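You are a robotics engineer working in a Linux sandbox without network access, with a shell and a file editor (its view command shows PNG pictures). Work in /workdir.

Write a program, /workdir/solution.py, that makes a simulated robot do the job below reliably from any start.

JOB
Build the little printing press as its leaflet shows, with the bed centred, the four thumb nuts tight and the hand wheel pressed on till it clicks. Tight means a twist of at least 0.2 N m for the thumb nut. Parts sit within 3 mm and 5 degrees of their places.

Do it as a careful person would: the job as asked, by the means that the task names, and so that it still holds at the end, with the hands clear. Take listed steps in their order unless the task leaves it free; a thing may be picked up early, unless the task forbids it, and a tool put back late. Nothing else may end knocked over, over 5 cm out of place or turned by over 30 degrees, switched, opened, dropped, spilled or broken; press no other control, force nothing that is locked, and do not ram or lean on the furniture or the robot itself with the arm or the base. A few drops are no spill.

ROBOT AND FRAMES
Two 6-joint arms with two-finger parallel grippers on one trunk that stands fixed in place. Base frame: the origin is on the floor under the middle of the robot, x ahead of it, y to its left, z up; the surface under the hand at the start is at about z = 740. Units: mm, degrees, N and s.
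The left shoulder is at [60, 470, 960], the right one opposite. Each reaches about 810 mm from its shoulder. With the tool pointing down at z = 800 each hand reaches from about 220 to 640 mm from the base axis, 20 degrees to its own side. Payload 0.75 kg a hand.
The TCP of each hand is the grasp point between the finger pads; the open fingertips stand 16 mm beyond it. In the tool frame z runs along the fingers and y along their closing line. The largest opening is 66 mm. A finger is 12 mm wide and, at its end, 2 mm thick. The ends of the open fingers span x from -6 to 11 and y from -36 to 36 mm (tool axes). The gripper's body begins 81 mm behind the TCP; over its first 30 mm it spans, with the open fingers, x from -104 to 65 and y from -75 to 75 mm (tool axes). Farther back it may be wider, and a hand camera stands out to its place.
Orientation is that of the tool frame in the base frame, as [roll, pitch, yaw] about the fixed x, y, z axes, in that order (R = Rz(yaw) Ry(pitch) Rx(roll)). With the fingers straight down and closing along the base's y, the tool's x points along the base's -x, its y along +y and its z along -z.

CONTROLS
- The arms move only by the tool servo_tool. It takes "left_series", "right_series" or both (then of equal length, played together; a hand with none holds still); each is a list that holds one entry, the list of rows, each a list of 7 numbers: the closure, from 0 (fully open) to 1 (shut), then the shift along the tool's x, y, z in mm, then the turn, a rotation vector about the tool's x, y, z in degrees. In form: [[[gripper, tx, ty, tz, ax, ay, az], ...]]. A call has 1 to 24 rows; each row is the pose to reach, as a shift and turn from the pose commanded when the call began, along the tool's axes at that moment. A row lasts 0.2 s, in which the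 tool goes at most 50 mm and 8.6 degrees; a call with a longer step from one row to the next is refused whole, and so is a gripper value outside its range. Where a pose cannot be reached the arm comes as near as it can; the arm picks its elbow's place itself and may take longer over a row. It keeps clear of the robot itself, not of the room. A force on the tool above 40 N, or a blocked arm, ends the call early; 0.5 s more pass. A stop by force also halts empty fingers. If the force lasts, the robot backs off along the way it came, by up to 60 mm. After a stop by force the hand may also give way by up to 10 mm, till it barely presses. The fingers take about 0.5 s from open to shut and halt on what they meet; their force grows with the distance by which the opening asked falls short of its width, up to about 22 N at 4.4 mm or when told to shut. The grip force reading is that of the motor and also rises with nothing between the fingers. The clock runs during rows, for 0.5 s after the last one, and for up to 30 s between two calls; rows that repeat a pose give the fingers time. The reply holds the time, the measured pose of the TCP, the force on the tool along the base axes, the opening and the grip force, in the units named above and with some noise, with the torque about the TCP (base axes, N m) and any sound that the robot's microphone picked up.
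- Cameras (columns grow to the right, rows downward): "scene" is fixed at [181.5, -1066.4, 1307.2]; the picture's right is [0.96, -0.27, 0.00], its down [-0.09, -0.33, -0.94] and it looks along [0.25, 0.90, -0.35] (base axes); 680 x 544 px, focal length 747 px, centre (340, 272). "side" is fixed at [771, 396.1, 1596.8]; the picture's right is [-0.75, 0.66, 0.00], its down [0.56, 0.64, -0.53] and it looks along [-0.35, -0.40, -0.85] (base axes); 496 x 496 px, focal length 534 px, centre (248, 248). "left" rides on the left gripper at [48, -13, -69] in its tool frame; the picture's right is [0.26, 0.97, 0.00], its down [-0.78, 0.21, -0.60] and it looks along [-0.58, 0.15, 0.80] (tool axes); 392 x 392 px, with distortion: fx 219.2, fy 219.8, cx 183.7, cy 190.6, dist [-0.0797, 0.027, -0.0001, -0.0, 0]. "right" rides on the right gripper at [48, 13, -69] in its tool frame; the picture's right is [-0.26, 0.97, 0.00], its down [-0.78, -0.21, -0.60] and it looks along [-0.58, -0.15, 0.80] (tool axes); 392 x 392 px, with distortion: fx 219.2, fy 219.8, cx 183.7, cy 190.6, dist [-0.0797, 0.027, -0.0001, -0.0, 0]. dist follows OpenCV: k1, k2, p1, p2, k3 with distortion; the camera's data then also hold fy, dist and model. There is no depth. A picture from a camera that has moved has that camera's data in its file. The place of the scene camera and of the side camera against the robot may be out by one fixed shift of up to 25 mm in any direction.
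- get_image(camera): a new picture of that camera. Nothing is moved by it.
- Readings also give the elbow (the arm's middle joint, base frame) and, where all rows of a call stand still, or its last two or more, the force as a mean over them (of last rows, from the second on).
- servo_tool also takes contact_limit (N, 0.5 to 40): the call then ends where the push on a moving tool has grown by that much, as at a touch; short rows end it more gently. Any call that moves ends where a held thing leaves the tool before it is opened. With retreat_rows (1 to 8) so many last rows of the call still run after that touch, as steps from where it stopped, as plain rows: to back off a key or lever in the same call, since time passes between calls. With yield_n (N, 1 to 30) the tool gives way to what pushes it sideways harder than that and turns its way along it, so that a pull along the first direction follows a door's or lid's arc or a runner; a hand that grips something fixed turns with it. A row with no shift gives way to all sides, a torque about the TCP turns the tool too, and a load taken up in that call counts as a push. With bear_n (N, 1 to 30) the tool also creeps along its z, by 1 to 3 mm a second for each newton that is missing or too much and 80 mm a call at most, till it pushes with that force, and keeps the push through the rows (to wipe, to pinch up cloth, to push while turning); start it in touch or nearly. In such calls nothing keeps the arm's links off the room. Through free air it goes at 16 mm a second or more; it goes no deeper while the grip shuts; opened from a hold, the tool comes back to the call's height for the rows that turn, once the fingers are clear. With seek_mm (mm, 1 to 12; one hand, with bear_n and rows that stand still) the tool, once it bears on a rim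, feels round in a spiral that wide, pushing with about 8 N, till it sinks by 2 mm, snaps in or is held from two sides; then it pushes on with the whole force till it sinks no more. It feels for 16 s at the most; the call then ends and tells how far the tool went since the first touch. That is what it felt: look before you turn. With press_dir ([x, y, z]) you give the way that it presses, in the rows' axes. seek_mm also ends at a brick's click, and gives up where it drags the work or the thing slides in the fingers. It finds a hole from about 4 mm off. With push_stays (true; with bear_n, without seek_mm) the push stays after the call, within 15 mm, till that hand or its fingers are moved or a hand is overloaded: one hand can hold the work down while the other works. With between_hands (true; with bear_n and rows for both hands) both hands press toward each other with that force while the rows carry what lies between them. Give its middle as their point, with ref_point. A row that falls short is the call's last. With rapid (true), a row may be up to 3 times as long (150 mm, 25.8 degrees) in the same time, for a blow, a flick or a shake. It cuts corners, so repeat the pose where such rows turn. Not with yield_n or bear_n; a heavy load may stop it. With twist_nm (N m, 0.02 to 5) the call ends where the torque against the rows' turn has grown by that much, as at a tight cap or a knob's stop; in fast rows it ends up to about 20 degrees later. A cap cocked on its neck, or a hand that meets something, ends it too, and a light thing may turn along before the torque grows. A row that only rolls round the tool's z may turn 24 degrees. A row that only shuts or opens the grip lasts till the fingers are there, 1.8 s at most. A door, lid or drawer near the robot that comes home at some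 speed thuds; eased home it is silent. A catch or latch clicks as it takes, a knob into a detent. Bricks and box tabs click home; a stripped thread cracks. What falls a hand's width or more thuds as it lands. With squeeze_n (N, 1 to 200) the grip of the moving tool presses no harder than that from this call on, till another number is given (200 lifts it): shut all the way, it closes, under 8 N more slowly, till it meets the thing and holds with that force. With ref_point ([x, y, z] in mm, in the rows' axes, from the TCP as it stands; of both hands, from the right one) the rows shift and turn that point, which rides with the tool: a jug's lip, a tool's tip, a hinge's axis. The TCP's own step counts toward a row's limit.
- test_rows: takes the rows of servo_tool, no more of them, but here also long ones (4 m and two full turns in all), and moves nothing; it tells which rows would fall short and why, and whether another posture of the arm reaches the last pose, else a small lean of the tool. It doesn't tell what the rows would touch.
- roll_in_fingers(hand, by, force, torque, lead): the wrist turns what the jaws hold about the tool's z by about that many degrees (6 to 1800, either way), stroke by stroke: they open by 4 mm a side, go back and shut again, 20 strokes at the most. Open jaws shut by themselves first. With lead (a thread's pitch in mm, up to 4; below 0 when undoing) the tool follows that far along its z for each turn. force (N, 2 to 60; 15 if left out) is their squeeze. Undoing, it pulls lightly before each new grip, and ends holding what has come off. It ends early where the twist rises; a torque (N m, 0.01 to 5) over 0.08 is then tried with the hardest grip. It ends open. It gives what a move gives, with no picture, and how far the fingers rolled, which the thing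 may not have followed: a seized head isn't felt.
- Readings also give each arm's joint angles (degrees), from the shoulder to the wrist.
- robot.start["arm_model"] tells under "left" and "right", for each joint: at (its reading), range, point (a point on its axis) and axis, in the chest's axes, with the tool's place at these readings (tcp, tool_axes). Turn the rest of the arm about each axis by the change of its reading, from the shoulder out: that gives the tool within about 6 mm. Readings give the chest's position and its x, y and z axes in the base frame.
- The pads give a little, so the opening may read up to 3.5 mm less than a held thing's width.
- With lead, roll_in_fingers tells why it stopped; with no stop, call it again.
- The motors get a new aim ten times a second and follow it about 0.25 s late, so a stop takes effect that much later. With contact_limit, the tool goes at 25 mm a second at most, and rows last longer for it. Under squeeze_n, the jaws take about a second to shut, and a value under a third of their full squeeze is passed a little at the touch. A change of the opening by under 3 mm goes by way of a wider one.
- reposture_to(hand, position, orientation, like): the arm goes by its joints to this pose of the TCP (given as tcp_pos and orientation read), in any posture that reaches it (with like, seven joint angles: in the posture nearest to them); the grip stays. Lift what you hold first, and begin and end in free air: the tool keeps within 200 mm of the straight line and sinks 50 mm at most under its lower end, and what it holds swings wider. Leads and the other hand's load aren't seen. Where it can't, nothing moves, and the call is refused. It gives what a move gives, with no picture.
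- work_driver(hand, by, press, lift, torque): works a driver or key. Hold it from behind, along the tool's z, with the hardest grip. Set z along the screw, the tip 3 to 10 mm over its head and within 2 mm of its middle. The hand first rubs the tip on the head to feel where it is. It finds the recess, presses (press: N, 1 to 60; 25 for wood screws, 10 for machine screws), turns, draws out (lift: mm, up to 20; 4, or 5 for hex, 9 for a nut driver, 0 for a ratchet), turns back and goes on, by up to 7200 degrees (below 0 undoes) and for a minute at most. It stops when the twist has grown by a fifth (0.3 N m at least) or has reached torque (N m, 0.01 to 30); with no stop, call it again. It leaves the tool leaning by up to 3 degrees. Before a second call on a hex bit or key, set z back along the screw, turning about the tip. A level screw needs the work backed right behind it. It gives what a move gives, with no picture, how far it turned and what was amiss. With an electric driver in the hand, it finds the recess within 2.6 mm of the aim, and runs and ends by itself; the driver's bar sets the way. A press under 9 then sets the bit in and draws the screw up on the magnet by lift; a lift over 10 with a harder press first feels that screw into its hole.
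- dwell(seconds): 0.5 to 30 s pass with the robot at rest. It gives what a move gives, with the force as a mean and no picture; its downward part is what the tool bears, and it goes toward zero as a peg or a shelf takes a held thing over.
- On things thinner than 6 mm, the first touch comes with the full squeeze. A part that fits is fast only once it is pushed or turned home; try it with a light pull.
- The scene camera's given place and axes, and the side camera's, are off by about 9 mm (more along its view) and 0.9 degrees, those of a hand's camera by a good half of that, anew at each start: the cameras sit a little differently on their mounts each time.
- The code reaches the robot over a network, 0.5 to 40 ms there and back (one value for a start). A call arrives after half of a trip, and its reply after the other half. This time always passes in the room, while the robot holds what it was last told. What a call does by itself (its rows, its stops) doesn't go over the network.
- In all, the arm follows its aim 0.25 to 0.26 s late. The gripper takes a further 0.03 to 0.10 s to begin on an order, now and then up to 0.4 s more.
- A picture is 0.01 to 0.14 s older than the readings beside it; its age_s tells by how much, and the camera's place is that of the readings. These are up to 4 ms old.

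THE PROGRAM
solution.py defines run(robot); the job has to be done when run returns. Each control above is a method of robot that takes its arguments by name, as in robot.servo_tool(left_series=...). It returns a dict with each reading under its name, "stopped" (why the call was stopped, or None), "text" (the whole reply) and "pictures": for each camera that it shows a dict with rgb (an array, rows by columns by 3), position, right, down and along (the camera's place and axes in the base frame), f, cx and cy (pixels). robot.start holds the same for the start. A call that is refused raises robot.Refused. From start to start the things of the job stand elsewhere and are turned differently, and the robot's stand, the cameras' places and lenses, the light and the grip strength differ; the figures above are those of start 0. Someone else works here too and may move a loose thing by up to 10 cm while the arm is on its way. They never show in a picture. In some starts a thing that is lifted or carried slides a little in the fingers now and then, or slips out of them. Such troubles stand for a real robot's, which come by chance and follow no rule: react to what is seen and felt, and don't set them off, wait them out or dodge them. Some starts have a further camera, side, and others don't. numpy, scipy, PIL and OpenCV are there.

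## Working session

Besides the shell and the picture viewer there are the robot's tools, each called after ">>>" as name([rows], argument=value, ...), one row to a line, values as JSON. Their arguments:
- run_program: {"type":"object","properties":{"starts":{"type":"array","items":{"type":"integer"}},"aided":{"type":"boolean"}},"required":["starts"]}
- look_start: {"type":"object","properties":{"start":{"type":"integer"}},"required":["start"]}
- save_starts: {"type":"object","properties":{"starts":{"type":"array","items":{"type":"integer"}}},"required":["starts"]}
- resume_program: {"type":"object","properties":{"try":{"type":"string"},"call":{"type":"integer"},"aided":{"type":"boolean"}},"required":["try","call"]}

Start 0 reads:
clock: 0.0
left_tcp_pos: [313.5, 162.3, 1051.5]
left_orientation: [179.4, -0.7, 179.8]
left_force: [0.2, -0.1, -0.1]
left_moment: [0.05, -0.01, 0.02]
left_gripper_width: 65.9
left_gripper_force: 0.1
left_joint angles: [50.4, 8.2, 0.0, 81.3, 0.2, 91.4, 50.2]
left_elbow: [124.0, 392.9, 1248.9]
right_tcp_pos: [326.4, -133.1, 1059.6]
right_orientation: [-179.4, -0.4, -179.8]
right_force: [-0.3, -0.9, 0.0]
right_moment: [-0.03, -0.01, -0.02]
right_gripper_width: 66.1
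right_gripper_force: 0.1
right_joint angles: [51.7, 14.6, 0.0, 70.8, 0.0, 95.4, 51.5]
right_elbow: [141.6, -365.2, 1235.4]
chest position: [-0.0, 0.0, 960.2]
chest axes: [[1.0, 0.0, 0.0], [0.0, 1.0, 0.0], [0.0, 0.0, 1.0]]
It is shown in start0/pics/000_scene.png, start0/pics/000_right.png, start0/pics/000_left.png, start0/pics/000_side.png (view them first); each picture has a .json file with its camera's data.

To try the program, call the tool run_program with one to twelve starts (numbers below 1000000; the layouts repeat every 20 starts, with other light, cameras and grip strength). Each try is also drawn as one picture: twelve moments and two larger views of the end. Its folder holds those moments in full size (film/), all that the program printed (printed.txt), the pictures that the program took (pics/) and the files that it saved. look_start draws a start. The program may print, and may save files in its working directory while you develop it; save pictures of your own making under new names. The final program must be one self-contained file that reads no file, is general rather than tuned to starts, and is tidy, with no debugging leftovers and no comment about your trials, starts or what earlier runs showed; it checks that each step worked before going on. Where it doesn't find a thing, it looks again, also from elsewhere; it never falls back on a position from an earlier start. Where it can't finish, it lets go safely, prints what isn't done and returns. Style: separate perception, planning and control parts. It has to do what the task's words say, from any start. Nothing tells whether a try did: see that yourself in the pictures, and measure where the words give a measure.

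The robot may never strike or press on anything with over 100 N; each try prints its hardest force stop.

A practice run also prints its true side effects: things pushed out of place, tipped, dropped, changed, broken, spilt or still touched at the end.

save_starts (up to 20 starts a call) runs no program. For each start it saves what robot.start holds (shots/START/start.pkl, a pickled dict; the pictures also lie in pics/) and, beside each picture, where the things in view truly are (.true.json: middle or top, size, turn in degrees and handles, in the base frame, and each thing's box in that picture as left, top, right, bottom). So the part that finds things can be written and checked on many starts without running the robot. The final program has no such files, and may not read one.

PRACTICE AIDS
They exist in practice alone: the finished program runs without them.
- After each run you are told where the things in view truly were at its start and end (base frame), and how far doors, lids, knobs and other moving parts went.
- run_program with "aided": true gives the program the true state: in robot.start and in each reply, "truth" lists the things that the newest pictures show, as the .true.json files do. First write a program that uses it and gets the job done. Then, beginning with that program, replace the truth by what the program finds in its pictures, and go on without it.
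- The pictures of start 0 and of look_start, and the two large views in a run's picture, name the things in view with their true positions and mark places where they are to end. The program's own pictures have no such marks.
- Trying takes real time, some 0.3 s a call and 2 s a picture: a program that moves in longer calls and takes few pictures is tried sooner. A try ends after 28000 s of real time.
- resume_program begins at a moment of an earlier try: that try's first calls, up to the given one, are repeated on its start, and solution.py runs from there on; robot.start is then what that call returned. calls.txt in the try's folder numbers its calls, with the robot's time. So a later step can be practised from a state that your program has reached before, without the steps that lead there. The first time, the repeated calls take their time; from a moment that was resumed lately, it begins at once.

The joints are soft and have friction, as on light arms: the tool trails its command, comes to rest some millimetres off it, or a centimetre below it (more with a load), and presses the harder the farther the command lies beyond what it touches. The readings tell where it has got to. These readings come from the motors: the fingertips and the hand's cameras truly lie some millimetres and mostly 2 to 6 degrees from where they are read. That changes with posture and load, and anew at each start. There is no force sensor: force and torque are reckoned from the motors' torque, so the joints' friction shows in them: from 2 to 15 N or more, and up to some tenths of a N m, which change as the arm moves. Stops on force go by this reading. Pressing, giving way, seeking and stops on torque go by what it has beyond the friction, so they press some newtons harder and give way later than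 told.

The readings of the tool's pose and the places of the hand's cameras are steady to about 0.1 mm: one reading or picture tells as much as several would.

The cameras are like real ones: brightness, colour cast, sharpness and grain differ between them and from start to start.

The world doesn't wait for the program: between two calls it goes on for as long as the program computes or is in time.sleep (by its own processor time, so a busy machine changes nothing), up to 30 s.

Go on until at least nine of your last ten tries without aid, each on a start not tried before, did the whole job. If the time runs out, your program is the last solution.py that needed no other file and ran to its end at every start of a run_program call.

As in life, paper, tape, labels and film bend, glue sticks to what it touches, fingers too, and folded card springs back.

```bash
cd /workdir; ls -laR . | head -60; cat start0/pics/*.json; nproc; free -g; python3 -c "import cv2, scipy, numpy; print(cv2.__version__, scipy.__version__, numpy.__version__)"
```

```text
.:
total 16
drwxr-xr-x  4 agent agent 4096 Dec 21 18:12 .
drwxr-xr-x 22 root  root  4096 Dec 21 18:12 ..
drwxr-xr-x  2 agent agent 4096 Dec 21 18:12 pics
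drwxr-xr-x  3 agent agent 4096 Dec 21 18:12 start0

./pics:
total 8
drwxr-xr-x 2 agent agent 4096 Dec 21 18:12 .
drwxr-xr-x 4 agent agent 4096 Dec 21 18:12 ..

./start0:
total 12
drwxr-xr-x 3 agent agent 4096 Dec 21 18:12 .
drwxr-xr-x 4 agent agent 4096 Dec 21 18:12 ..
drwxr-xr-x 2 agent agent 4096 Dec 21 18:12 pics

./start0/pics:
total 1244
drwxr-xr-x 2 agent agent   4096 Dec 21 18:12 .
drwxr-xr-x 3 agent agent   4096 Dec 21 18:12 ..
-rw-r--r-- 1 agent agent    272 Jan  1  1970 000_left.json
-rw-r--r-- 1 agent agent 196735 Jan  1  1970 000_left.png
-rw-r--r-- 1 agent agent    273 Jan  1  1970 000_right.json
-rw-r--r-- 1 agent agent 202957 Jan  1  1970 000_right.png
-rw-r--r-- 1 agent agent    198 Jan  1  1970 000_scene.json
-rw-r--r-- 1 agent agent 462999 Jan  1  1970 000_scene.png
-rw-r--r-- 1 agent agent    194 Jan  1  1970 000_side.json
-rw-r--r-- 1 agent agent 373494 Jan  1  1970 000_side.png
{"position": [267.9, 149.9, 1120.6], "right": [-0.2516, 0.9677, 0.0122], "down": [0.7842, 0.1964, 0.5887], "along": [0.5673, 0.1577, -0.8083], "f": 219.2, "cx": 183.7, "cy": 190.6, "fy": 219.8, "dist": [-0.0797, 0.027, -0.0001, -0.0, 0], "model": "radial", "age_s": 0.031}{"position": [279.3, -120.1, 1128.6], "right": [0.2535, 0.9673, -0.0126], "down": [0.781, -0.197, 0.5927], "along": [0.5708, -0.1601, -0.8053], "f": 219.2, "cx": 183.7, "cy": 190.6, "fy": 219.8, "dist": [-0.0797, 0.027, -0.0001, -0.0, 0], "model": "radial", "age_s": 0.031}{"position": [181.5, -1066.4, 1307.2], "right": [0.9631, -0.2692, 0.0], "down": [-0.0929, -0.3325, -0.9385], "along": [0.2526, 0.9039, -0.3453], "f": 747.3, "cx": 340.0, "cy": 272.0, "age_s": 0.043}{"position": [771.0, 396.1, 1596.8], "right": [-0.7494, 0.6621, 0.0], "down": [0.5627, 0.6368, -0.5271], "along": [-0.349, -0.395, -0.8498], "f":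 534.0, "cx": 248.0, "cy": 248.0, "age_s": 0.101}2
               total        used        free      shared  buff/cache   available
Mem:               3           0           3           0           0           3
Swap:              0           0           0
4.12.0 1.16.1 2.3.5
```

View /workdir/start0/pics/000_scene.png

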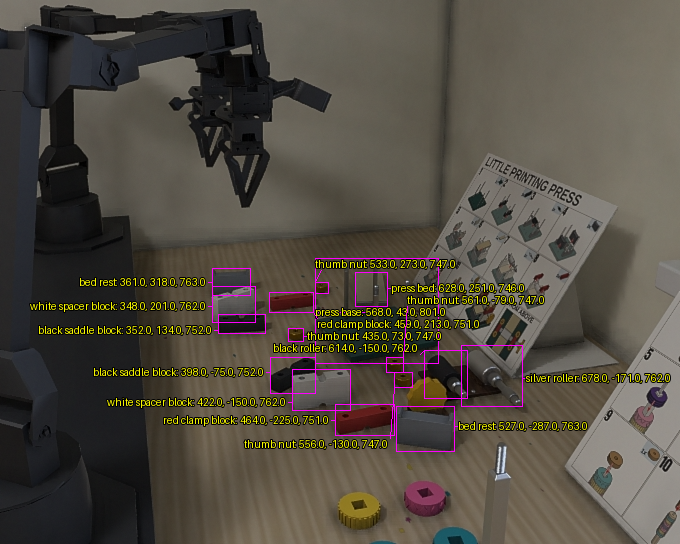

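View /workdir/start0/pics/000_right.png

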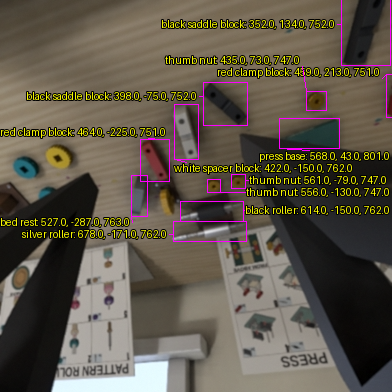

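View /workdir/start0/pics/000_left.png

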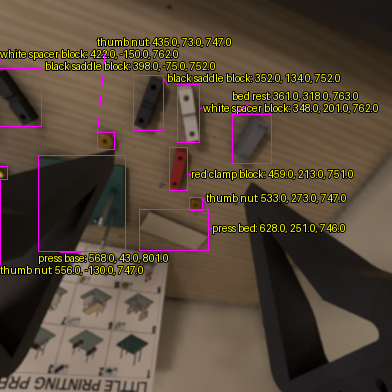

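View /workdir/start0/pics/000_side.png

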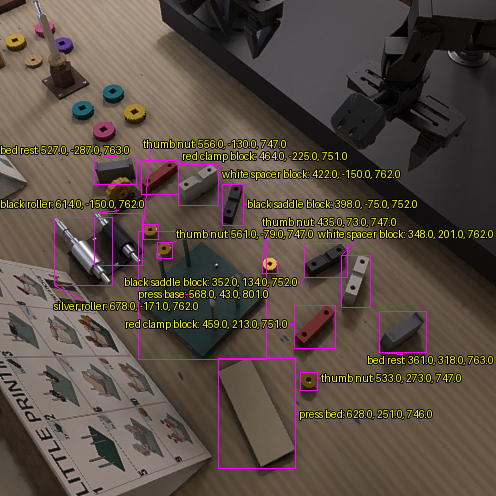

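>>> save_starts(starts=[0,1,2,3,4,5,6,7,8,9,10,11,12,13,14,15,16,17,18,19])

```text
shots/0: start.pkl, pics/000_scene.true.json, pics/000_right.true.json, pics/000_left.true.json, pics/000_side.true.json
shots/1: start.pkl, pics/000_scene.true.json, pics/000_right.true.json, pics/000_left.true.json, pics/000_side.true.json
shots/2: start.pkl, pics/000_scene.true.json, pics/000_right.true.json, pics/000_left.true.json, pics/000_side.true.json
shots/3: start.pkl, pics/000_scene.true.json, pics/000_right.true.json, pics/000_left.true.json, pics/000_side.true.json
shots/4: start.pkl, pics/000_scene.true.json, pics/000_right.true.json, pics/000_left.true.json, pics/000_side.true.json
shots/5: start.pkl, pics/000_scene.true.json, pics/000_right.true.json, pics/000_left.true.json, pics/000_side.true.json
shots/6: start.pkl, pics/000_scene.true.json, pics/000_right.true.json, pics/000_left.true.json, pics/000_side.true.json
shots/7: start.pkl, pics/000_scene.true.json, pics/000_right.true.json, pics/000_left.true.json, pics/000_side.true.json
shots/8: start.pkl, pics/000_scene.true.json, pics/000_right.true.json, pics/000_left.true.json, pics/000_side.true.json
shots/9: start.pkl, pics/000_scene.true.json, pics/000_right.true.json, pics/000_left.true.json, pics/000_side.true.json
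shots/10: start.pkl, pics/000_scene.true.json, pics/000_right.true.json, pics/000_left.true.json, pics/000_side.true.json
shots/11: start.pkl, pics/000_scene.true.json, pics/000_right.true.json, pics/000_left.true.json, pics/000_side.true.json
shots/12: start.pkl, pics/000_scene.true.json, pics/000_right.true.json, pics/000_left.true.json, pics/000_side.true.json
shots/13: start.pkl, pics/000_scene.true.json, pics/000_right.true.json, pics/000_left.true.json, pics/000_side.true.json
shots/14: start.pkl, pics/000_scene.true.json, pics/000_right.true.json, pics/000_left.true.json, pics/000_side.true.json
shots/15: start.pkl, pics/000_scene.true.json, pics/000_right.true.json, pics/000_left.true.json, pics/000_side.true.json
shots/16: start.pkl, pics/000_scene.true.json, pics/000_right.true.json, pics/000_left.true.json, pics/000_side.true.json
shots/17: start.pkl, pics/000_scene.true.json, pics/000_right.true.json, pics/000_left.true.json, pics/000_side.true.json
shots/18: start.pkl, pics/000_scene.true.json, pics/000_right.true.json, pics/000_left.true.json, pics/000_side.true.json
shots/19: start.pkl, pics/000_scene.true.json, pics/000_right.true.json, pics/000_left.true.json, pics/000_side.true.json
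```

```bash
cd /workdir; ls -la shots/0 shots/0/pics shots/1/pics; cat shots/0/pics/000_scene.true.json; echo; python3 -c "
import pickle
d=pickle.load(open('shots/0/start.pkl','rb'))
for k,v in d.items():
    if k=='pictures':
        for c,p in v.items(): print(c,{a:(b.shape if hasattr(b,'shape') else b) for a,b in p.items()})
    else: print(k,repr(v))
"
```

```text
shots/0:
total 2724
drwxr-xr-x  3 agent agent    4096 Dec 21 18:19 .
drwxr-xr-x 22 agent agent    4096 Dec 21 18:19 ..
drwxr-xr-x  2 agent agent    4096 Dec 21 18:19 pics
-rw-r--r--  1 agent agent 2775025 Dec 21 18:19 start.pkl

shots/0/pics:
total 1208
drwxr-xr-x 2 agent agent   4096 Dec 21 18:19 .
drwxr-xr-x 3 agent agent   4096 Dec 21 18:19 ..
-rw-r--r-- 1 agent agent    272 Jan  1  1970 000_left.json
-rw-r--r-- 1 agent agent 183242 Jan  1  1970 000_left.png
-rw-r--r-- 1 agent agent   2623 Jan  1  1970 000_left.true.json
-rw-r--r-- 1 agent agent    273 Jan  1  1970 000_right.json
-rw-r--r-- 1 agent agent 188011 Jan  1  1970 000_right.png
-rw-r--r-- 1 agent agent   2657 Jan  1  1970 000_right.true.json
-rw-r--r-- 1 agent agent    198 Jan  1  1970 000_scene.json
-rw-r--r-- 1 agent agent 459112 Jan  1  1970 000_scene.png
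-rw-r--r-- 1 agent agent   2777 Jan  1  1970 000_scene.true.json
-rw-r--r-- 1 agent agent    194 Jan  1  1970 000_side.json
-rw-r--r-- 1 agent agent 357615 Jan  1  1970 000_side.png
-rw-r--r-- 1 agent agent   2774 Jan  1  1970 000_side.true.json

shots/1/pics:
total 1176
drwxr-xr-x 2 agent agent   4096 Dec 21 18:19 .
drwxr-xr-x 3 agent agent   4096 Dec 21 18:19 ..
-rw-r--r-- 1 agent agent    269 Jan  1  1970 000_left.json
-rw-r--r-- 1 agent agent 189526 Jan  1  1970 000_left.png
-rw-r--r-- 1 agent agent   2594 Jan  1  1970 000_left.true.json
-rw-r--r-- 1 agent agent    272 Jan  1  1970 000_right.json
-rw-r--r-- 1 agent agent 178557 Jan  1  1970 000_right.png
-rw-r--r-- 1 agent agent   2627 Jan  1  1970 000_right.true.json
-rw-r--r-- 1 agent agent    196 Jan  1  1970 000_scene.json
-rw-r--r-- 1 agent agent 458616 Jan  1  1970 000_scene.png
-rw-r--r-- 1 agent agent   2777 Jan  1  1970 000_scene.true.json
-rw-r--r-- 1 agent agent    197 Jan  1  1970 000_side.json
-rw-r--r-- 1 agent agent 331073 Jan  1  1970 000_side.png
-rw-r--r-- 1 agent agent   2777 Jan  1  1970 000_side.true.json
{"time_s": 0.0, "things": [{"name": "press base", "centre": [568.0, 43.0, 801.0], "size": [160.0, 160.0, 122.0], "yaw": -83.0, "tilt": 0, "foot_top_z": [740.0, 862.0], "box": [315, 258, 438, 363]}, {"name": "black saddle block", "centre": [352.0, 134.0, 752.0], "size": [20.0, 80.0, 24.0], "yaw": -99.0, "tilt": 0, "foot_top_z": [740.0, 764.0], "box": [218, 314, 265, 333]}, {"name": "white spacer block", "centre": [348.0, 201.0, 762.0], "size": [20.0, 80.0, 45.0], "yaw": -64.0, "tilt": 0, "foot_top_z": [740.0, 785.0], "box": [212, 286, 255, 322]}, {"name": "red clamp block", "centre": [459.0, 213.0, 751.0], "size": [20.0, 80.0, 22.0], "yaw": -86.0, "tilt": 0, "foot_top_z": [740.0, 762.0], "box": [269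, 292, 313, 312]}, {"name": "bed rest", "centre": [361.0, 318.0, 763.0], "size": [72.0, 20.0, 46.0], "yaw": -7.0, "tilt": 0, "foot_top_z": [740.0, 786.0], "box": [212, 268, 250, 295]}, {"name": "black saddle block", "centre": [398.0, -75.0, 752.0], "size": [20.0, 80.0, 24.0], "yaw": -55.0, "tilt": 0, "foot_top_z": [740.0, 764.0], "box": [270, 357, 315, 393]}, {"name": "white spacer block", "centre": [422.0, -150.0, 762.0], "size": [20.0, 80.0, 45.0], "yaw": -91.0, "tilt": 0, "foot_top_z": [740.0, 785.0], "box": [292, 369, 350, 410]}, {"name": "red clamp block", "centre": [464.0, -225.0, 751.0], "size": [20.0, 80.0, 22.0], "yaw": -85.0, "tilt": 0, "foot_top_z": [740.0, 762.0], "box": [335, 404, 394, 435]}, {"name": "bed rest", "centre": [527.0, -287.0, 763.0], "size": [72.0, 20.0, 46.0], "yaw": -30.0, "tilt": 0, "foot_top_z": [740.0, 786.0], "box": [396, 406, 454, 451]}, {"name": "black roller", "centre": [614.0, -150.0, 762.0], "size": [32.0, 32.0, 142.0], "yaw": 180.0, "tilt": 90, "foot_top_z": [745.0, 779.0], "box": [424, 350, 467, 398]}, {"name": "silver roller", "centre": [678.0, -171.0, 762.0], "size": [32.0, 32.0, 183.0], "yaw": 180.0, "tilt": 90, "foot_top_z": [745.0, 779.0], "box": [461, 345, 522, 406]}, {"name": "press bed", "centre": [628.0, 251.0, 746.0], "size": [58.0, 160.0, 12.0], "yaw": -16.0, "tilt": 0, "foot_top_z": [740.0, 751.0], "box": [355, 272, 387, 306]}, {"name": "thumb nut", "centre": [435.0, 73.0, 747.0], "size": [27.0, 27.0, 15.0], "yaw": 68.0, "tilt": 0, "foot_top_z": [740.0, 755.0], "box": [288, 328, 303, 341]}, {"name": "thumb nut", "centre": [533.0, 273.0, 747.0], "size": [27.0, 27.0, 15.0], "yaw": 91.0, "tilt": 0, "foot_top_z": [740.0, 755.0], "box": [315, 282, 328, 293]}, {"name": "thumb nut", "centre": [561.0, -79.0, 747.0], "size": [27.0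, 27.0, 15.0], "yaw": 84.0, "tilt": 0, "foot_top_z": [740.0, 755.0], "box": [386, 357, 403, 372]}, {"name": "thumb nut", "centre": [556.0, -130.0, 747.0], "size": [27.0, 27.0, 15.0], "yaw": 108.0, "tilt": 0, "foot_top_z": [740.0, 755.0], "box": [394, 372, 412, 387]}]}
stopped None
text 'clock: 0.0\nleft_tcp_pos: [313.5, 162.3, 1051.5]\nleft_orientation: [179.4, -0.7, 179.8]\nleft_force: [0.2, -0.1, -0.1]\nleft_moment: [0.05, -0.01, 0.02]\nleft_gripper_width: 65.9\nleft_gripper_force: 0.1\nleft_joint angles: [50.4, 8.2, 0.0, 81.3, 0.2, 91.4, 50.2]\nleft_elbow: [124.0, 392.9, 1248.9]\nright_tcp_pos: [326.4, -133.1, 1059.6]\nright_orientation: [-179.4, -0.4, -179.8]\nright_force: [-0.3, -0.9, 0.0]\nright_moment: [-0.03, -0.01, -0.02]\nright_gripper_width: 66.1\nright_gripper_force: 0.1\nright_joint angles: [51.7, 14.6, 0.0, 70.8, 0.0, 95.4, 51.5]\nright_elbow: [141.6, -365.2, 1235.4]\nchest position: [-0.0, 0.0, 960.2]\nchest axes: [[1.0, 0.0, 0.0], [0.0, 1.0, 0.0], [0.0, 0.0, 1.0]]'
clock 0.0
left_tcp_pos [313.5, 162.3, 1051.5]
left_orientation [179.4, -0.7, 179.8]
left_force [0.2, -0.1, -0.1]
left_moment [0.05, -0.01, 0.02]
left_gripper_width 65.9
left_gripper_force 0.1
left_joint angles [50.4, 8.2, 0.0, 81.3, 0.2, 91.4, 50.2]
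left_elbow [124.0, 392.9, 1248.9]
right_tcp_pos [326.4, -133.1, 1059.6]
right_orientation [-179.4, -0.4, -179.8]
right_force [-0.3, -0.9, 0.0]
right_moment [-0.03, -0.01, -0.02]
right_gripper_width 66.1
right_gripper_force 0.1
right_joint angles [51.7, 14.6, 0.0, 70.8, 0.0, 95.4, 51.5]
right_elbow [141.6, -365.2, 1235.4]
chest position [-0.0, 0.0, 960.2]
chest axes [[1.0, 0.0, 0.0], [0.0, 1.0, 0.0], [0.0, 0.0, 1.0]]
scene {'position': (3,), 'right': (3,), 'down': (3,), 'along': (3,), 'f': 747.3, 'cx': 340.0, 'cy': 272.0, 'age_s': 0.043, 'rgb': (544, 680, 3)}
right {'position': (3,), 'right': (3,), 'down': (3,), 'along': (3,), 'f': 219.2, 'cx': 183.7, 'cy': 190.6, 'fy': 219.8, 'dist': (5,), 'model': 'radial', 'age_s': 0.031, 'rgb': (392, 392, 3)}
left {'position': (3,), 'right': (3,), 'down': (3,), 'along': (3,), 'f': 219.2, 'cx': 183.7, 'cy': 190.6, 'fy': 219.8, 'dist': (5,), 'model': 'radial', 'age_s': 0.031, 'rgb': (392, 392, 3)}
side {'position': (3,), 'right': (3,), 'down': (3,), 'along': (3,), 'f': 534.0, 'cx': 248.0, 'cy': 248.0, 'age_s': 0.101, 'rgb': (496, 496, 3)}
arm_model {'left': {'at': [50.42, 8.18, 0.0, 81.3, 0.21, 91.44, 50.17], 'range': [[-175.0, 175.0], [-104.0, 70.0], [0.0, 0.0], [2.0, 178.0], [-175.0, 175.0], [-105.0, 126.0], [-175.0, 175.0]], 'point': [[60.0, 470.0, -48.0], [60.0, 470.0, 0.0], [60.0, 470.0, 0.0], [124.7, 391.7, 288.5], [252.2, 237.5, 290.3], [315.9, 160.4, 291.2], [314.5, 161.5, 186.5]], 'axis': [[0.0, 0.0, -1.0], [0.7708, 0.6371, 0.0], [0.0, 0.0, 0.0], [0.7708, 0.6371, 0.0], [-0.6371, 0.7707, -0.0091], [0.7708, 0.6371, -0.0036], [0.013, -0.01, 0.9999]], 'slides': [False, False, False, False, False, False, False], 'tcp': [313.3, 162.4, 91.5], 'tool_axes': [[-0.9999, 0.0036, 0.0122], [0.0037, 0.9999, 0.0099], [-0.0122, 0.01, -0.9999]]},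 'right': {'at': [51.68, 14.61, 0.0, 70.79, 0.0, 95.36, 51.46], 'range': [[-175.0, 175.0], [-104.0, 70.0], [0.0, 0.0], [2.0, 178.0], [-175.0, 175.0], [-105.0, 126.0], [-175.0, 175.0]], 'point': [[60.0, -470.0, -48.1], [60.0, -470.0, 0.0], [60.0, -470.0, 0.0], [142.7, -365.4, 275.3], [266.3, -209.0, 291.3], [328.1, -130.8, 299.3], [327.2, -131.9, 194.6]], 'axis': [[0.0, 0.0, 1.0], [-0.7845, 0.6201, 0.0], [0.0, 0.0, 0.0], [-0.7845, 0.6201, 0.0], [0.6181, 0.782, 0.0802], [-0.7845, 0.6201, 0.0001], [-0.0082, -0.0103, -0.9999]], 'slides': [False, False, False, False, False, False, False], 'tcp': [326.5, -132.9, 99.6], 'tool_axes': [[-1.0, -0.003, 0.0075], [-0.0031, 0.9999, -0.0103], [-0.0074, -0.0103, -0.9999]]}}
```

```bash
cd /workdir; mkdir -p v; python3 -c "
import cv2
im=cv2.imread('shots/0/pics/000_scene.png')
cv2.imwrite('v/a.png',cv2.resize(im[130:470,200:640],None,fx=3,fy=3,interpolation=cv2.INTER_CUBIC))
im=cv2.imread('shots/0/pics/000_side.png')
cv2.imwrite('v/b.png',cv2.resize(im,None,fx=2.5,fy=2.5,interpolation=cv2.INTER_CUBIC))
"
```

```text
(no output)
```

View /workdir/v/a.png

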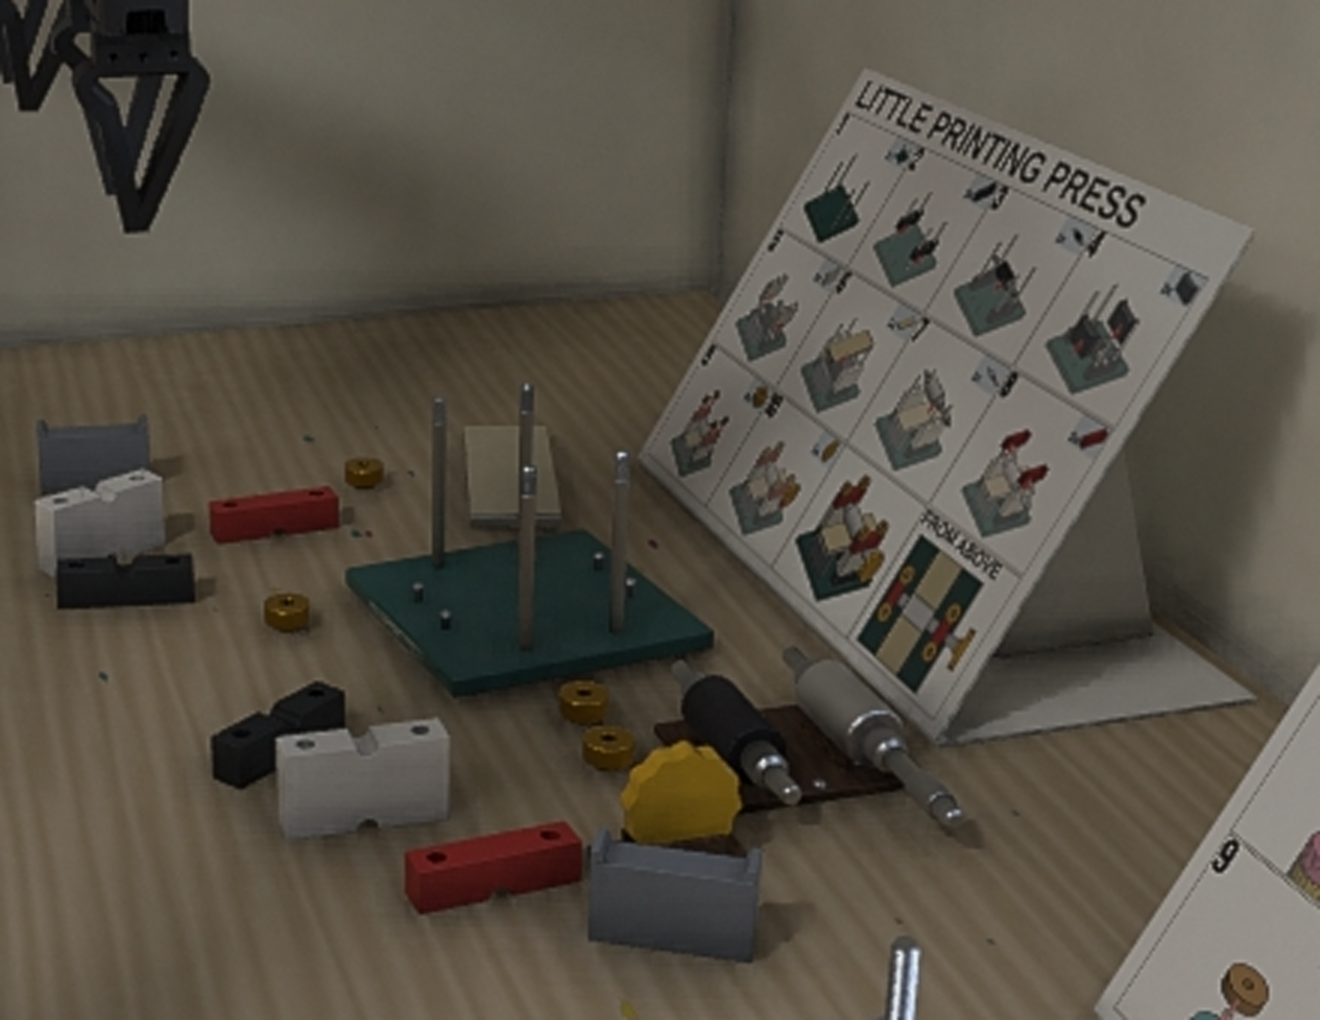

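View /workdir/v/b.png

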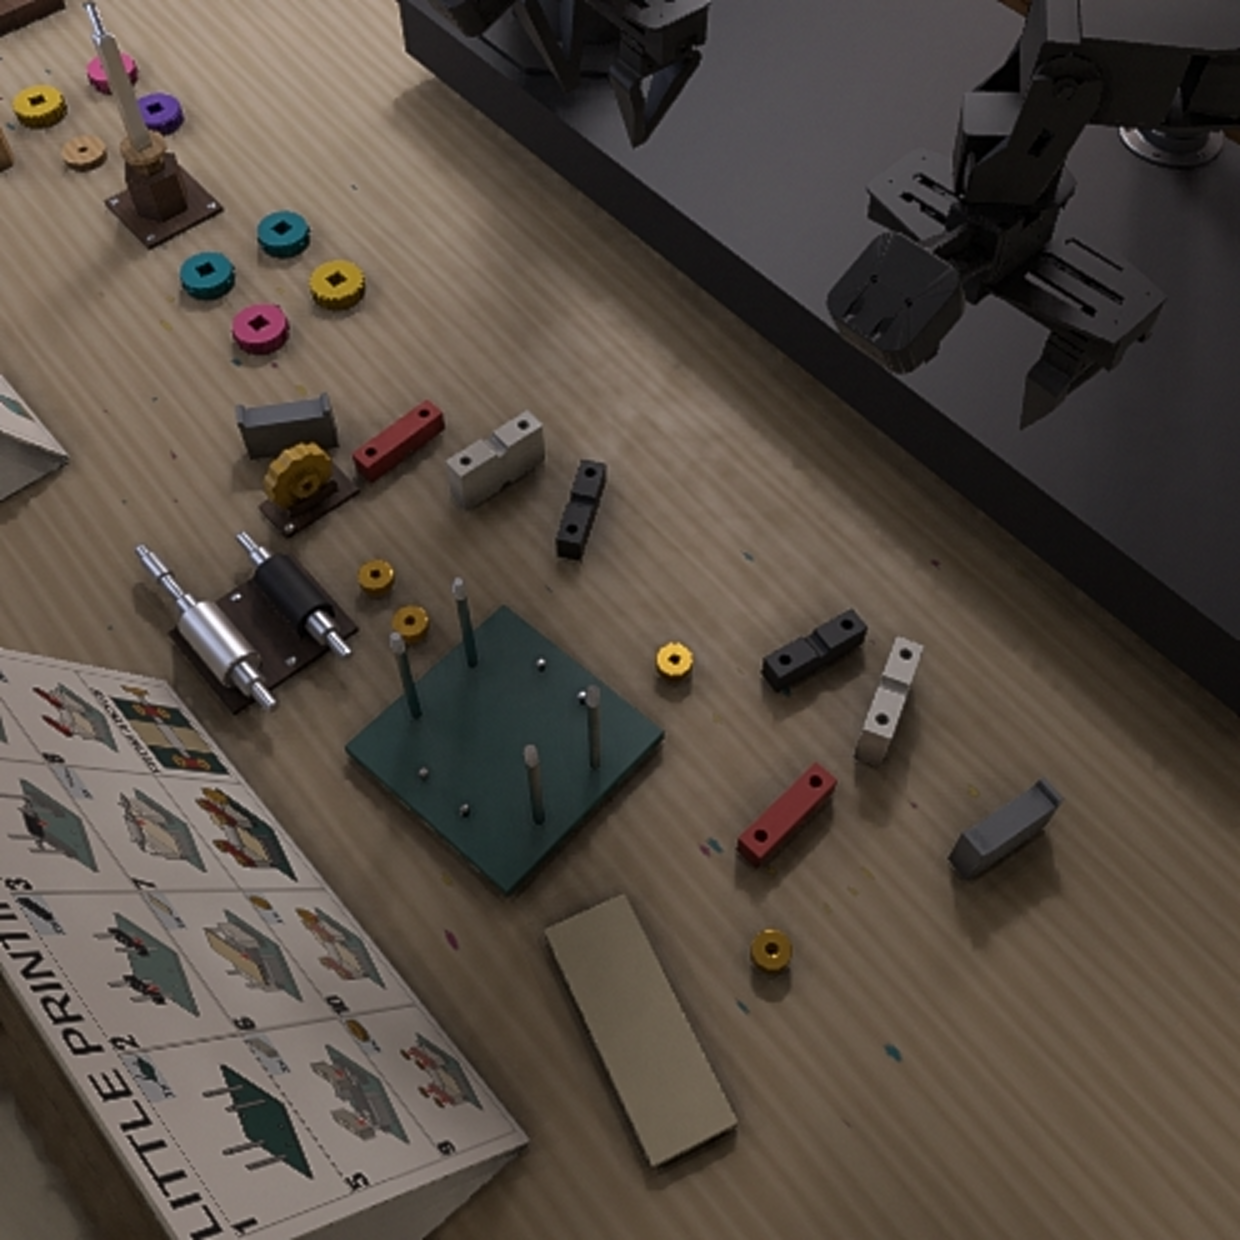

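```bash
cd /workdir; python3 -c "
import json,glob,pickle
for s in range(20):
    th={}
    for f in glob.glob(f'shots/{s}/pics/*.true.json'):
        for t in json.load(open(f))['things']:
            th[(t['name'],tuple(t['centre']))]=t
    d=pickle.load(open(f'shots/{s}/start.pkl','rb'))
    print('start',s,list(d['pictures']),d['left_tcp_pos'],d['right_tcp_pos'],d['chest position'], d['arm_model']['left']['point'][1])
    if s<4:
      for k in sorted(th): t=th[k]; print('   ',t['name'],t['centre'],t['size'],t['yaw'],t['tilt'],t['foot_top_z'], {a:b for a,b in t.items() if a not in ('name','centre','size','yaw','tilt','foot_top_z','box')})
    else:
      print('   ',[(t['name'],t['centre'],t['yaw']) for k,t in sorted(th.items()) if t['name'] in ('press base','silver roller','hand wheel','press bed')])
"
python3 -c "
import cv2,numpy as np
ims=[cv2.imread(f'/workdir/shots/{s}/pics/000_scene.png') for s in range(20)]
print([i.shape for i in ims])
ims=[cv2.resize(i,(680,544)) for i in ims]
cv2.imwrite('/workdir/v/a.png',np.vstack([np.hstack(ims[r*3+1:r*3+4]) for r in range(3)]))
"
```

```text
start 0 ['scene', 'right', 'left', 'side'] [313.5, 162.3, 1051.5] [326.4, -133.1, 1059.6] [-0.0, 0.0, 960.2] [60.0, 470.0, 0.0]
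    bed rest [361.0, 318.0, 763.0] [72.0, 20.0, 46.0] -7.0 0 [740.0, 786.0] {}
    bed rest [527.0, -287.0, 763.0] [72.0, 20.0, 46.0] -30.0 0 [740.0, 786.0] {}
    black roller [614.0, -150.0, 762.0] [32.0, 32.0, 142.0] 180.0 90 [745.0, 779.0] {}
    black saddle block [352.0, 134.0, 752.0] [20.0, 80.0, 24.0] -99.0 0 [740.0, 764.0] {}
    black saddle block [398.0, -75.0, 752.0] [20.0, 80.0, 24.0] -55.0 0 [740.0, 764.0] {}
    press base [568.0, 43.0, 801.0] [160.0, 160.0, 122.0] -83.0 0 [740.0, 862.0] {}
    press bed [628.0, 251.0, 746.0] [58.0, 160.0, 12.0] -16.0 0 [740.0, 751.0] {}
    red clamp block [459.0, 213.0, 751.0] [20.0, 80.0, 22.0] -86.0 0 [740.0, 762.0] {}
    red clamp block [464.0, -225.0, 751.0] [20.0, 80.0, 22.0] -85.0 0 [740.0, 762.0] {}
    silver roller [678.0, -171.0, 762.0] [32.0, 32.0, 183.0] 180.0 90 [745.0, 779.0] {}
    thumb nut [435.0, 73.0, 747.0] [27.0, 27.0, 15.0] 68.0 0 [740.0, 755.0] {}
    thumb nut [533.0, 273.0, 747.0] [27.0, 27.0, 15.0] 91.0 0 [740.0, 755.0] {}
    thumb nut [556.0, -130.0, 747.0] [27.0, 27.0, 15.0] 108.0 0 [740.0, 755.0] {}
    thumb nut [561.0, -79.0, 747.0] [27.0, 27.0, 15.0] 84.0 0 [740.0, 755.0] {}
    white spacer block [348.0, 201.0, 762.0] [20.0, 80.0, 45.0] -64.0 0 [740.0, 785.0] {}
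    white spacer block [422.0, -150.0, 762.0] [20.0, 80.0, 45.0] -91.0 0 [740.0, 785.0] {}
start 1 ['scene', 'right', 'left', 'side'] [304.1, 180.0, 1085.1] [330.3, -124.2, 1047.9] [0.3, 0.0, 959.8] [60.0, 470.0, 0.0]
    bed rest [418.0, 233.0, 763.0] [72.0, 20.0, 46.0] -6.0 0 [740.0, 786.0] {}
    bed rest [481.0, -316.0, 763.0] [72.0, 20.0, 46.0] -26.0 0 [740.0, 786.0] {}
    black roller [614.0, -150.0, 762.0] [32.0, 32.0, 142.0] 180.0 90 [745.0, 779.0] {}
    black saddle block [353.0, 65.0, 752.0] [20.0, 80.0, 24.0] -72.0 0 [740.0, 764.0] {}
    black saddle block [367.0, -62.0, 752.0] [20.0, 80.0, 24.0] -89.0 0 [740.0, 764.0] {}
    press base [563.0, 63.0, 801.0] [160.0, 160.0, 122.0] -91.0 0 [740.0, 862.0] {}
    press bed [630.0, 266.0, 746.0] [58.0, 160.0, 12.0] 7.0 0 [740.0, 751.0] {}
    red clamp block [387.0, -202.0, 751.0] [20.0, 80.0, 22.0] -106.0 0 [740.0, 762.0] {}
    red clamp block [505.0, 323.0, 751.0] [20.0, 80.0, 22.0] -95.0 0 [740.0, 762.0] {}
    silver roller [678.0, -171.0, 762.0] [32.0, 32.0, 183.0] 180.0 90 [745.0, 779.0] {}
    thumb nut [534.0, 192.0, 747.0] [27.0, 27.0, 15.0] 95.0 0 [740.0, 755.0] {}
    thumb nut [552.0, 265.0, 747.0] [27.0, 27.0, 15.0] 70.0 0 [740.0, 755.0] {}
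    thumb nut [553.0, -186.0, 747.0] [27.0, 27.0, 15.0] 99.0 0 [740.0, 755.0] {}
    thumb nut [554.0, -60.0, 747.0] [27.0, 27.0, 15.0] 105.0 0 [740.0, 755.0] {}
    white spacer block [408.0, 132.0, 762.0] [20.0, 80.0, 45.0] -85.0 0 [740.0, 785.0] {}
    white spacer block [469.0, -133.0, 762.0] [20.0, 80.0, 45.0] -105.0 0 [740.0, 785.0] {}
start 2 ['scene', 'right', 'left', 'side'] [363.6, 203.9, 1033.6] [276.3, -83.0, 1060.0] [0.1, -0.0, 960.2] [60.0, 470.0, 0.0]
    bed rest [368.0, 354.0, 763.0] [72.0, 20.0, 46.0] 17.0 0 [740.0, 786.0] {}
    bed rest [515.0, -274.0, 763.0] [72.0, 20.0, 46.0] -21.0 0 [740.0, 786.0] {}
    black roller [614.0, -150.0, 762.0] [32.0, 32.0, 142.0] 180.0 90 [745.0, 779.0] {}
    black saddle block [358.0, 55.0, 752.0] [20.0, 80.0, 24.0] -74.0 0 [740.0, 764.0] {}
    black saddle block [445.0, 231.0, 752.0] [20.0, 80.0, 24.0] -84.0 0 [740.0, 764.0] {}
    press base [560.0, 57.0, 801.0] [160.0, 160.0, 122.0] -82.0 0 [740.0, 862.0] {}
    press bed [658.0, 262.0, 746.0] [58.0, 160.0, 12.0] -4.0 0 [740.0, 751.0] {}
    red clamp block [447.0, -99.0, 751.0] [20.0, 80.0, 22.0] -103.0 0 [740.0, 762.0] {}
    red clamp block [477.0, 339.0, 751.0] [20.0, 80.0, 22.0] -119.0 0 [740.0, 762.0] {}
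    silver roller [678.0, -171.0, 762.0] [32.0, 32.0, 183.0] 180.0 90 [745.0, 779.0] {}
    thumb nut [434.0, 30.0, 747.0] [27.0, 27.0, 15.0] 68.0 0 [740.0, 755.0] {}
    thumb nut [553.0, -104.0, 747.0] [27.0, 27.0, 15.0] 94.0 0 [740.0, 755.0] {}
    thumb nut [567.0, 191.0, 747.0] [27.0, 27.0, 15.0] 126.0 0 [740.0, 755.0] {}
    thumb nut [584.0, 266.0, 747.0] [27.0, 27.0, 15.0] 58.0 0 [740.0, 755.0] {}
    white spacer block [410.0, 116.0, 762.0] [20.0, 80.0, 45.0] -102.0 0 [740.0, 785.0] {}
    white spacer block [447.0, -156.0, 762.0] [20.0, 80.0, 45.0] -96.0 0 [740.0, 785.0] {}
start 3 ['scene', 'right', 'left', 'side'] [320.5, 148.8, 1053.4] [332.3, -117.1, 1010.6] [0.0, -0.1, 959.8] [60.0, 470.0, 0.0]
    bed rest [403.0, 384.0, 763.0] [72.0, 20.0, 46.0] -39.0 0 [740.0, 786.0] {}
    bed rest [538.0, -305.0, 763.0] [72.0, 20.0, 46.0] -19.0 0 [740.0, 786.0] {}
    black roller [614.0, -150.0, 762.0] [32.0, 32.0, 142.0] 180.0 90 [745.0, 779.0] {}
    black saddle block [376.0, -54.0, 752.0] [20.0, 80.0, 24.0] -73.0 0 [740.0, 764.0] {}
    black saddle block [379.0, 181.0, 752.0] [20.0, 80.0, 24.0] -81.0 0 [740.0, 764.0] {}
    press base [554.0, 59.0, 801.0] [160.0, 160.0, 122.0] -79.0 0 [740.0, 862.0] {}
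    press bed [643.0, 281.0, 746.0] [58.0, 160.0, 12.0] -15.0 0 [740.0, 751.0] {}
    red clamp block [376.0, 316.0, 751.0] [20.0, 80.0, 22.0] -93.0 0 [740.0, 762.0] {}
    red clamp block [452.0, -210.0, 751.0] [20.0, 80.0, 22.0] -93.0 0 [740.0, 762.0] {}
    silver roller [678.0, -171.0, 762.0] [32.0, 32.0, 183.0] 180.0 90 [745.0, 779.0] {}
    thumb nut [528.0, -158.0, 747.0] [27.0, 27.0, 15.0] 88.0 0 [740.0, 755.0] {}
    thumb nut [531.0, 247.0, 747.0] [27.0, 27.0, 15.0] 99.0 0 [740.0, 755.0] {}
    thumb nut [556.0, 197.0, 747.0] [27.0, 27.0, 15.0] 61.0 0 [740.0, 755.0] {}
    thumb nut [564.0, -66.0, 747.0] [27.0, 27.0, 15.0] 87.0 0 [740.0, 755.0] {}
    white spacer block [424.0, 236.0, 762.0] [20.0, 80.0, 45.0] -92.0 0 [740.0, 785.0] {}
    white spacer block [436.0, -154.0, 762.0] [20.0, 80.0, 45.0] -74.0 0 [740.0, 785.0] {}
start 4 ['scene', 'right', 'left', 'side'] [268.1, 109.3, 1071.6] [330.6, -121.1, 1035.3] [-0.1, 0.0, 960.0] [60.0, 470.0, 0.0]
    [('press base', [541.0, 38.0, 801.0], -95.0), ('press bed', [645.0, 226.0, 746.0], 12.0), ('silver roller', [678.0, -170.0, 762.0], 180.0)]
start 5 ['scene', 'right', 'left', 'side'] [270.0, 104.7, 1081.3] [327.3, -131.2, 1010.8] [-0.1, 0.1, 960.1] [60.0, 470.0, 0.0]
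    [('press base', [552.0, 51.0, 801.0], -75.0), ('press bed', [614.0, 315.0, 746.0], -3.0), ('silver roller', [678.0, -171.0, 762.0], 180.0)]
start 6 ['scene', 'right', 'left', 'side'] [299.8, 187.7, 1094.6] [326.0, -133.0, 1046.2] [0.2, -0.1, 960.0] [60.0, 470.0, 0.0]
    [('press base', [561.0, 49.0, 801.0], -96.0), ('press bed', [637.0, 289.0, 746.0], -18.0), ('silver roller', [678.0, -171.0, 762.0], 180.0)]
start 7 ['scene', 'right', 'left', 'side'] [371.7, 189.9, 1010.8] [375.8, -180.9, 1011.1] [0.1, -0.2, 960.0] [60.0, 470.0, 0.0]
    [('press base', [544.0, 55.0, 801.0], -92.0), ('press bed', [648.0, 274.0, 746.0], 19.0), ('silver roller', [678.0, -170.0, 762.0], 180.0)]
start 8 ['scene', 'right', 'left', 'side'] [263.1, 120.9, 1067.2] [335.8, -107.8, 1033.3] [-0.1, 0.0, 960.2] [60.0, 470.0, 0.0]
    [('press base', [481.0, 50.0, 801.0], -77.0), ('press bed', [669.0, 212.0, 746.0], -5.0), ('silver roller', [678.0, -171.0, 762.0], 180.0)]
start 9 ['scene', 'right', 'left', 'side'] [316.6, 157.0, 1038.6] [373.4, -186.0, 1010.9] [-0.0, -0.2, 959.9] [60.0, 470.0, 0.0]
    [('press base', [572.0, 52.0, 801.0], -91.0), ('press bed', [645.0, 269.0, 746.0], -27.0), ('silver roller', [678.0, -171.0, 762.0], 180.0)]
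start 10 ['scene', 'right', 'left', 'side'] [327.6, 131.6, 1010.7] [374.5, -182.9, 1010.7] [0.0, 0.0, 960.0] [60.0, 470.0, 0.0]
    [('press base', [574.0, 39.0, 801.0], -79.0), ('press bed', [630.0, 293.0, 746.0], 7.0), ('silver roller', [678.0, -171.0, 762.0], 180.0)]
start 11 ['scene', 'right', 'left', 'side'] [324.5, 139.3, 1046.8] [324.1, -139.2, 1047.5] [-0.0, 0.0, 960.0] [60.0, 470.0, 0.0]
    [('press base', [571.0, 45.0, 801.0], -77.0), ('press bed', [650.0, 256.0, 746.0], -5.0), ('silver roller', [678.0, -170.0, 762.0], 180.0)]
start 12 ['scene', 'right', 'left', 'side'] [323.0, 143.1, 1010.6] [332.0, -118.0, 1010.5] [0.0, -0.0, 959.8] [60.0, 470.0, 0.0]
    [('press base', [571.0, 43.0, 801.0], -82.0), ('press bed', [645.0, 282.0, 746.0], -12.0), ('silver roller', [678.0, -171.0, 762.0], 180.0)]
start 13 ['scene', 'right', 'left', 'side'] [310.7, 169.5, 1085.7] [276.1, -82.7, 1051.7] [-0.1, -0.1, 959.9] [60.0, 470.0, 0.0]
    [('press base', [560.0, 50.0, 801.0], -90.0), ('press bed', [622.0, 269.0, 746.0], 9.0), ('silver roller', [678.0, -171.0, 762.0], 180.0)]
start 14 ['scene', 'right', 'left', 'side'] [310.8, 168.2, 1050.7] [317.9, -152.1, 1056.5] [-0.1, -0.0, 960.0] [60.0, 470.0, 0.0]
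    [('press base', [549.0, 64.0, 801.0], -82.0), ('press bed', [655.0, 263.0, 746.0], -5.0), ('silver roller', [678.0, -171.0, 762.0], 180.0)]
start 15 ['scene', 'right', 'left', 'side'] [332.5, 117.5, 1010.7] [322.0, -144.4, 1011.7] [0.1, -0.0, 959.9] [60.0, 470.0, 0.0]
    [('press base', [544.0, 56.0, 801.0], -80.0), ('press bed', [657.0, 248.0, 746.0], -8.0), ('silver roller', [678.0, -170.0, 762.0], 180.0)]
start 16 ['scene', 'right', 'left', 'side'] [325.3, 137.5, 1051.2] [324.4, -139.1, 1048.0] [-0.1, 0.1, 960.1] [60.0, 470.0, 0.0]
    [('press base', [533.0, 50.0, 801.0], -77.0), ('press bed', [621.0, 259.0, 746.0], 1.0), ('silver roller', [678.0, -171.0, 762.0], 180.0)]
start 17 ['scene', 'right', 'left', 'side'] [324.0, 141.1, 1034.4] [339.0, -96.1, 1010.3] [-0.1, -0.1, 959.9] [60.0, 470.0, 0.0]
    [('press base', [498.0, 53.0, 801.0], -78.0), ('press bed', [653.0, 286.0, 746.0], -5.0), ('silver roller', [678.0, -170.0, 762.0], 180.0)]
start 18 ['scene', 'right', 'left', 'side'] [330.5, 123.8, 1049.8] [333.3, -114.7, 1052.6] [0.0, -0.0, 959.8] [60.0, 470.0, 0.0]
    [('press base', [567.0, 50.0, 801.0], -74.0), ('press bed', [633.0, 276.0, 746.0], 8.0), ('silver roller', [678.0, -171.0, 762.0], 180.0)]
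start 19 ['scene', 'right', 'left', 'side'] [361.7, 209.5, 1044.5] [274.9, -86.4, 1081.3] [0.0, -0.0, 960.0] [60.0, 470.0, 0.0]
    [('press base', [574.0, 48.0, 801.0], -82.0), ('press bed', [643.0, 252.0, 746.0], -17.0), ('silver roller', [678.0, -170.0, 762.0], 180.0)]
[(544, 680, 3), (544, 680, 3), (544, 680, 3), (544, 680, 3), (544, 680, 3), (544, 680, 3), (544, 680, 3), (544, 680, 3), (544, 680, 3), (544, 680, 3), (544, 680, 3), (544, 680, 3), (544, 680, 3), (544, 680, 3), (544, 680, 3), (544, 680, 3), (544, 680, 3), (544, 680, 3), (544, 680, 3), (544, 680, 3)]
```

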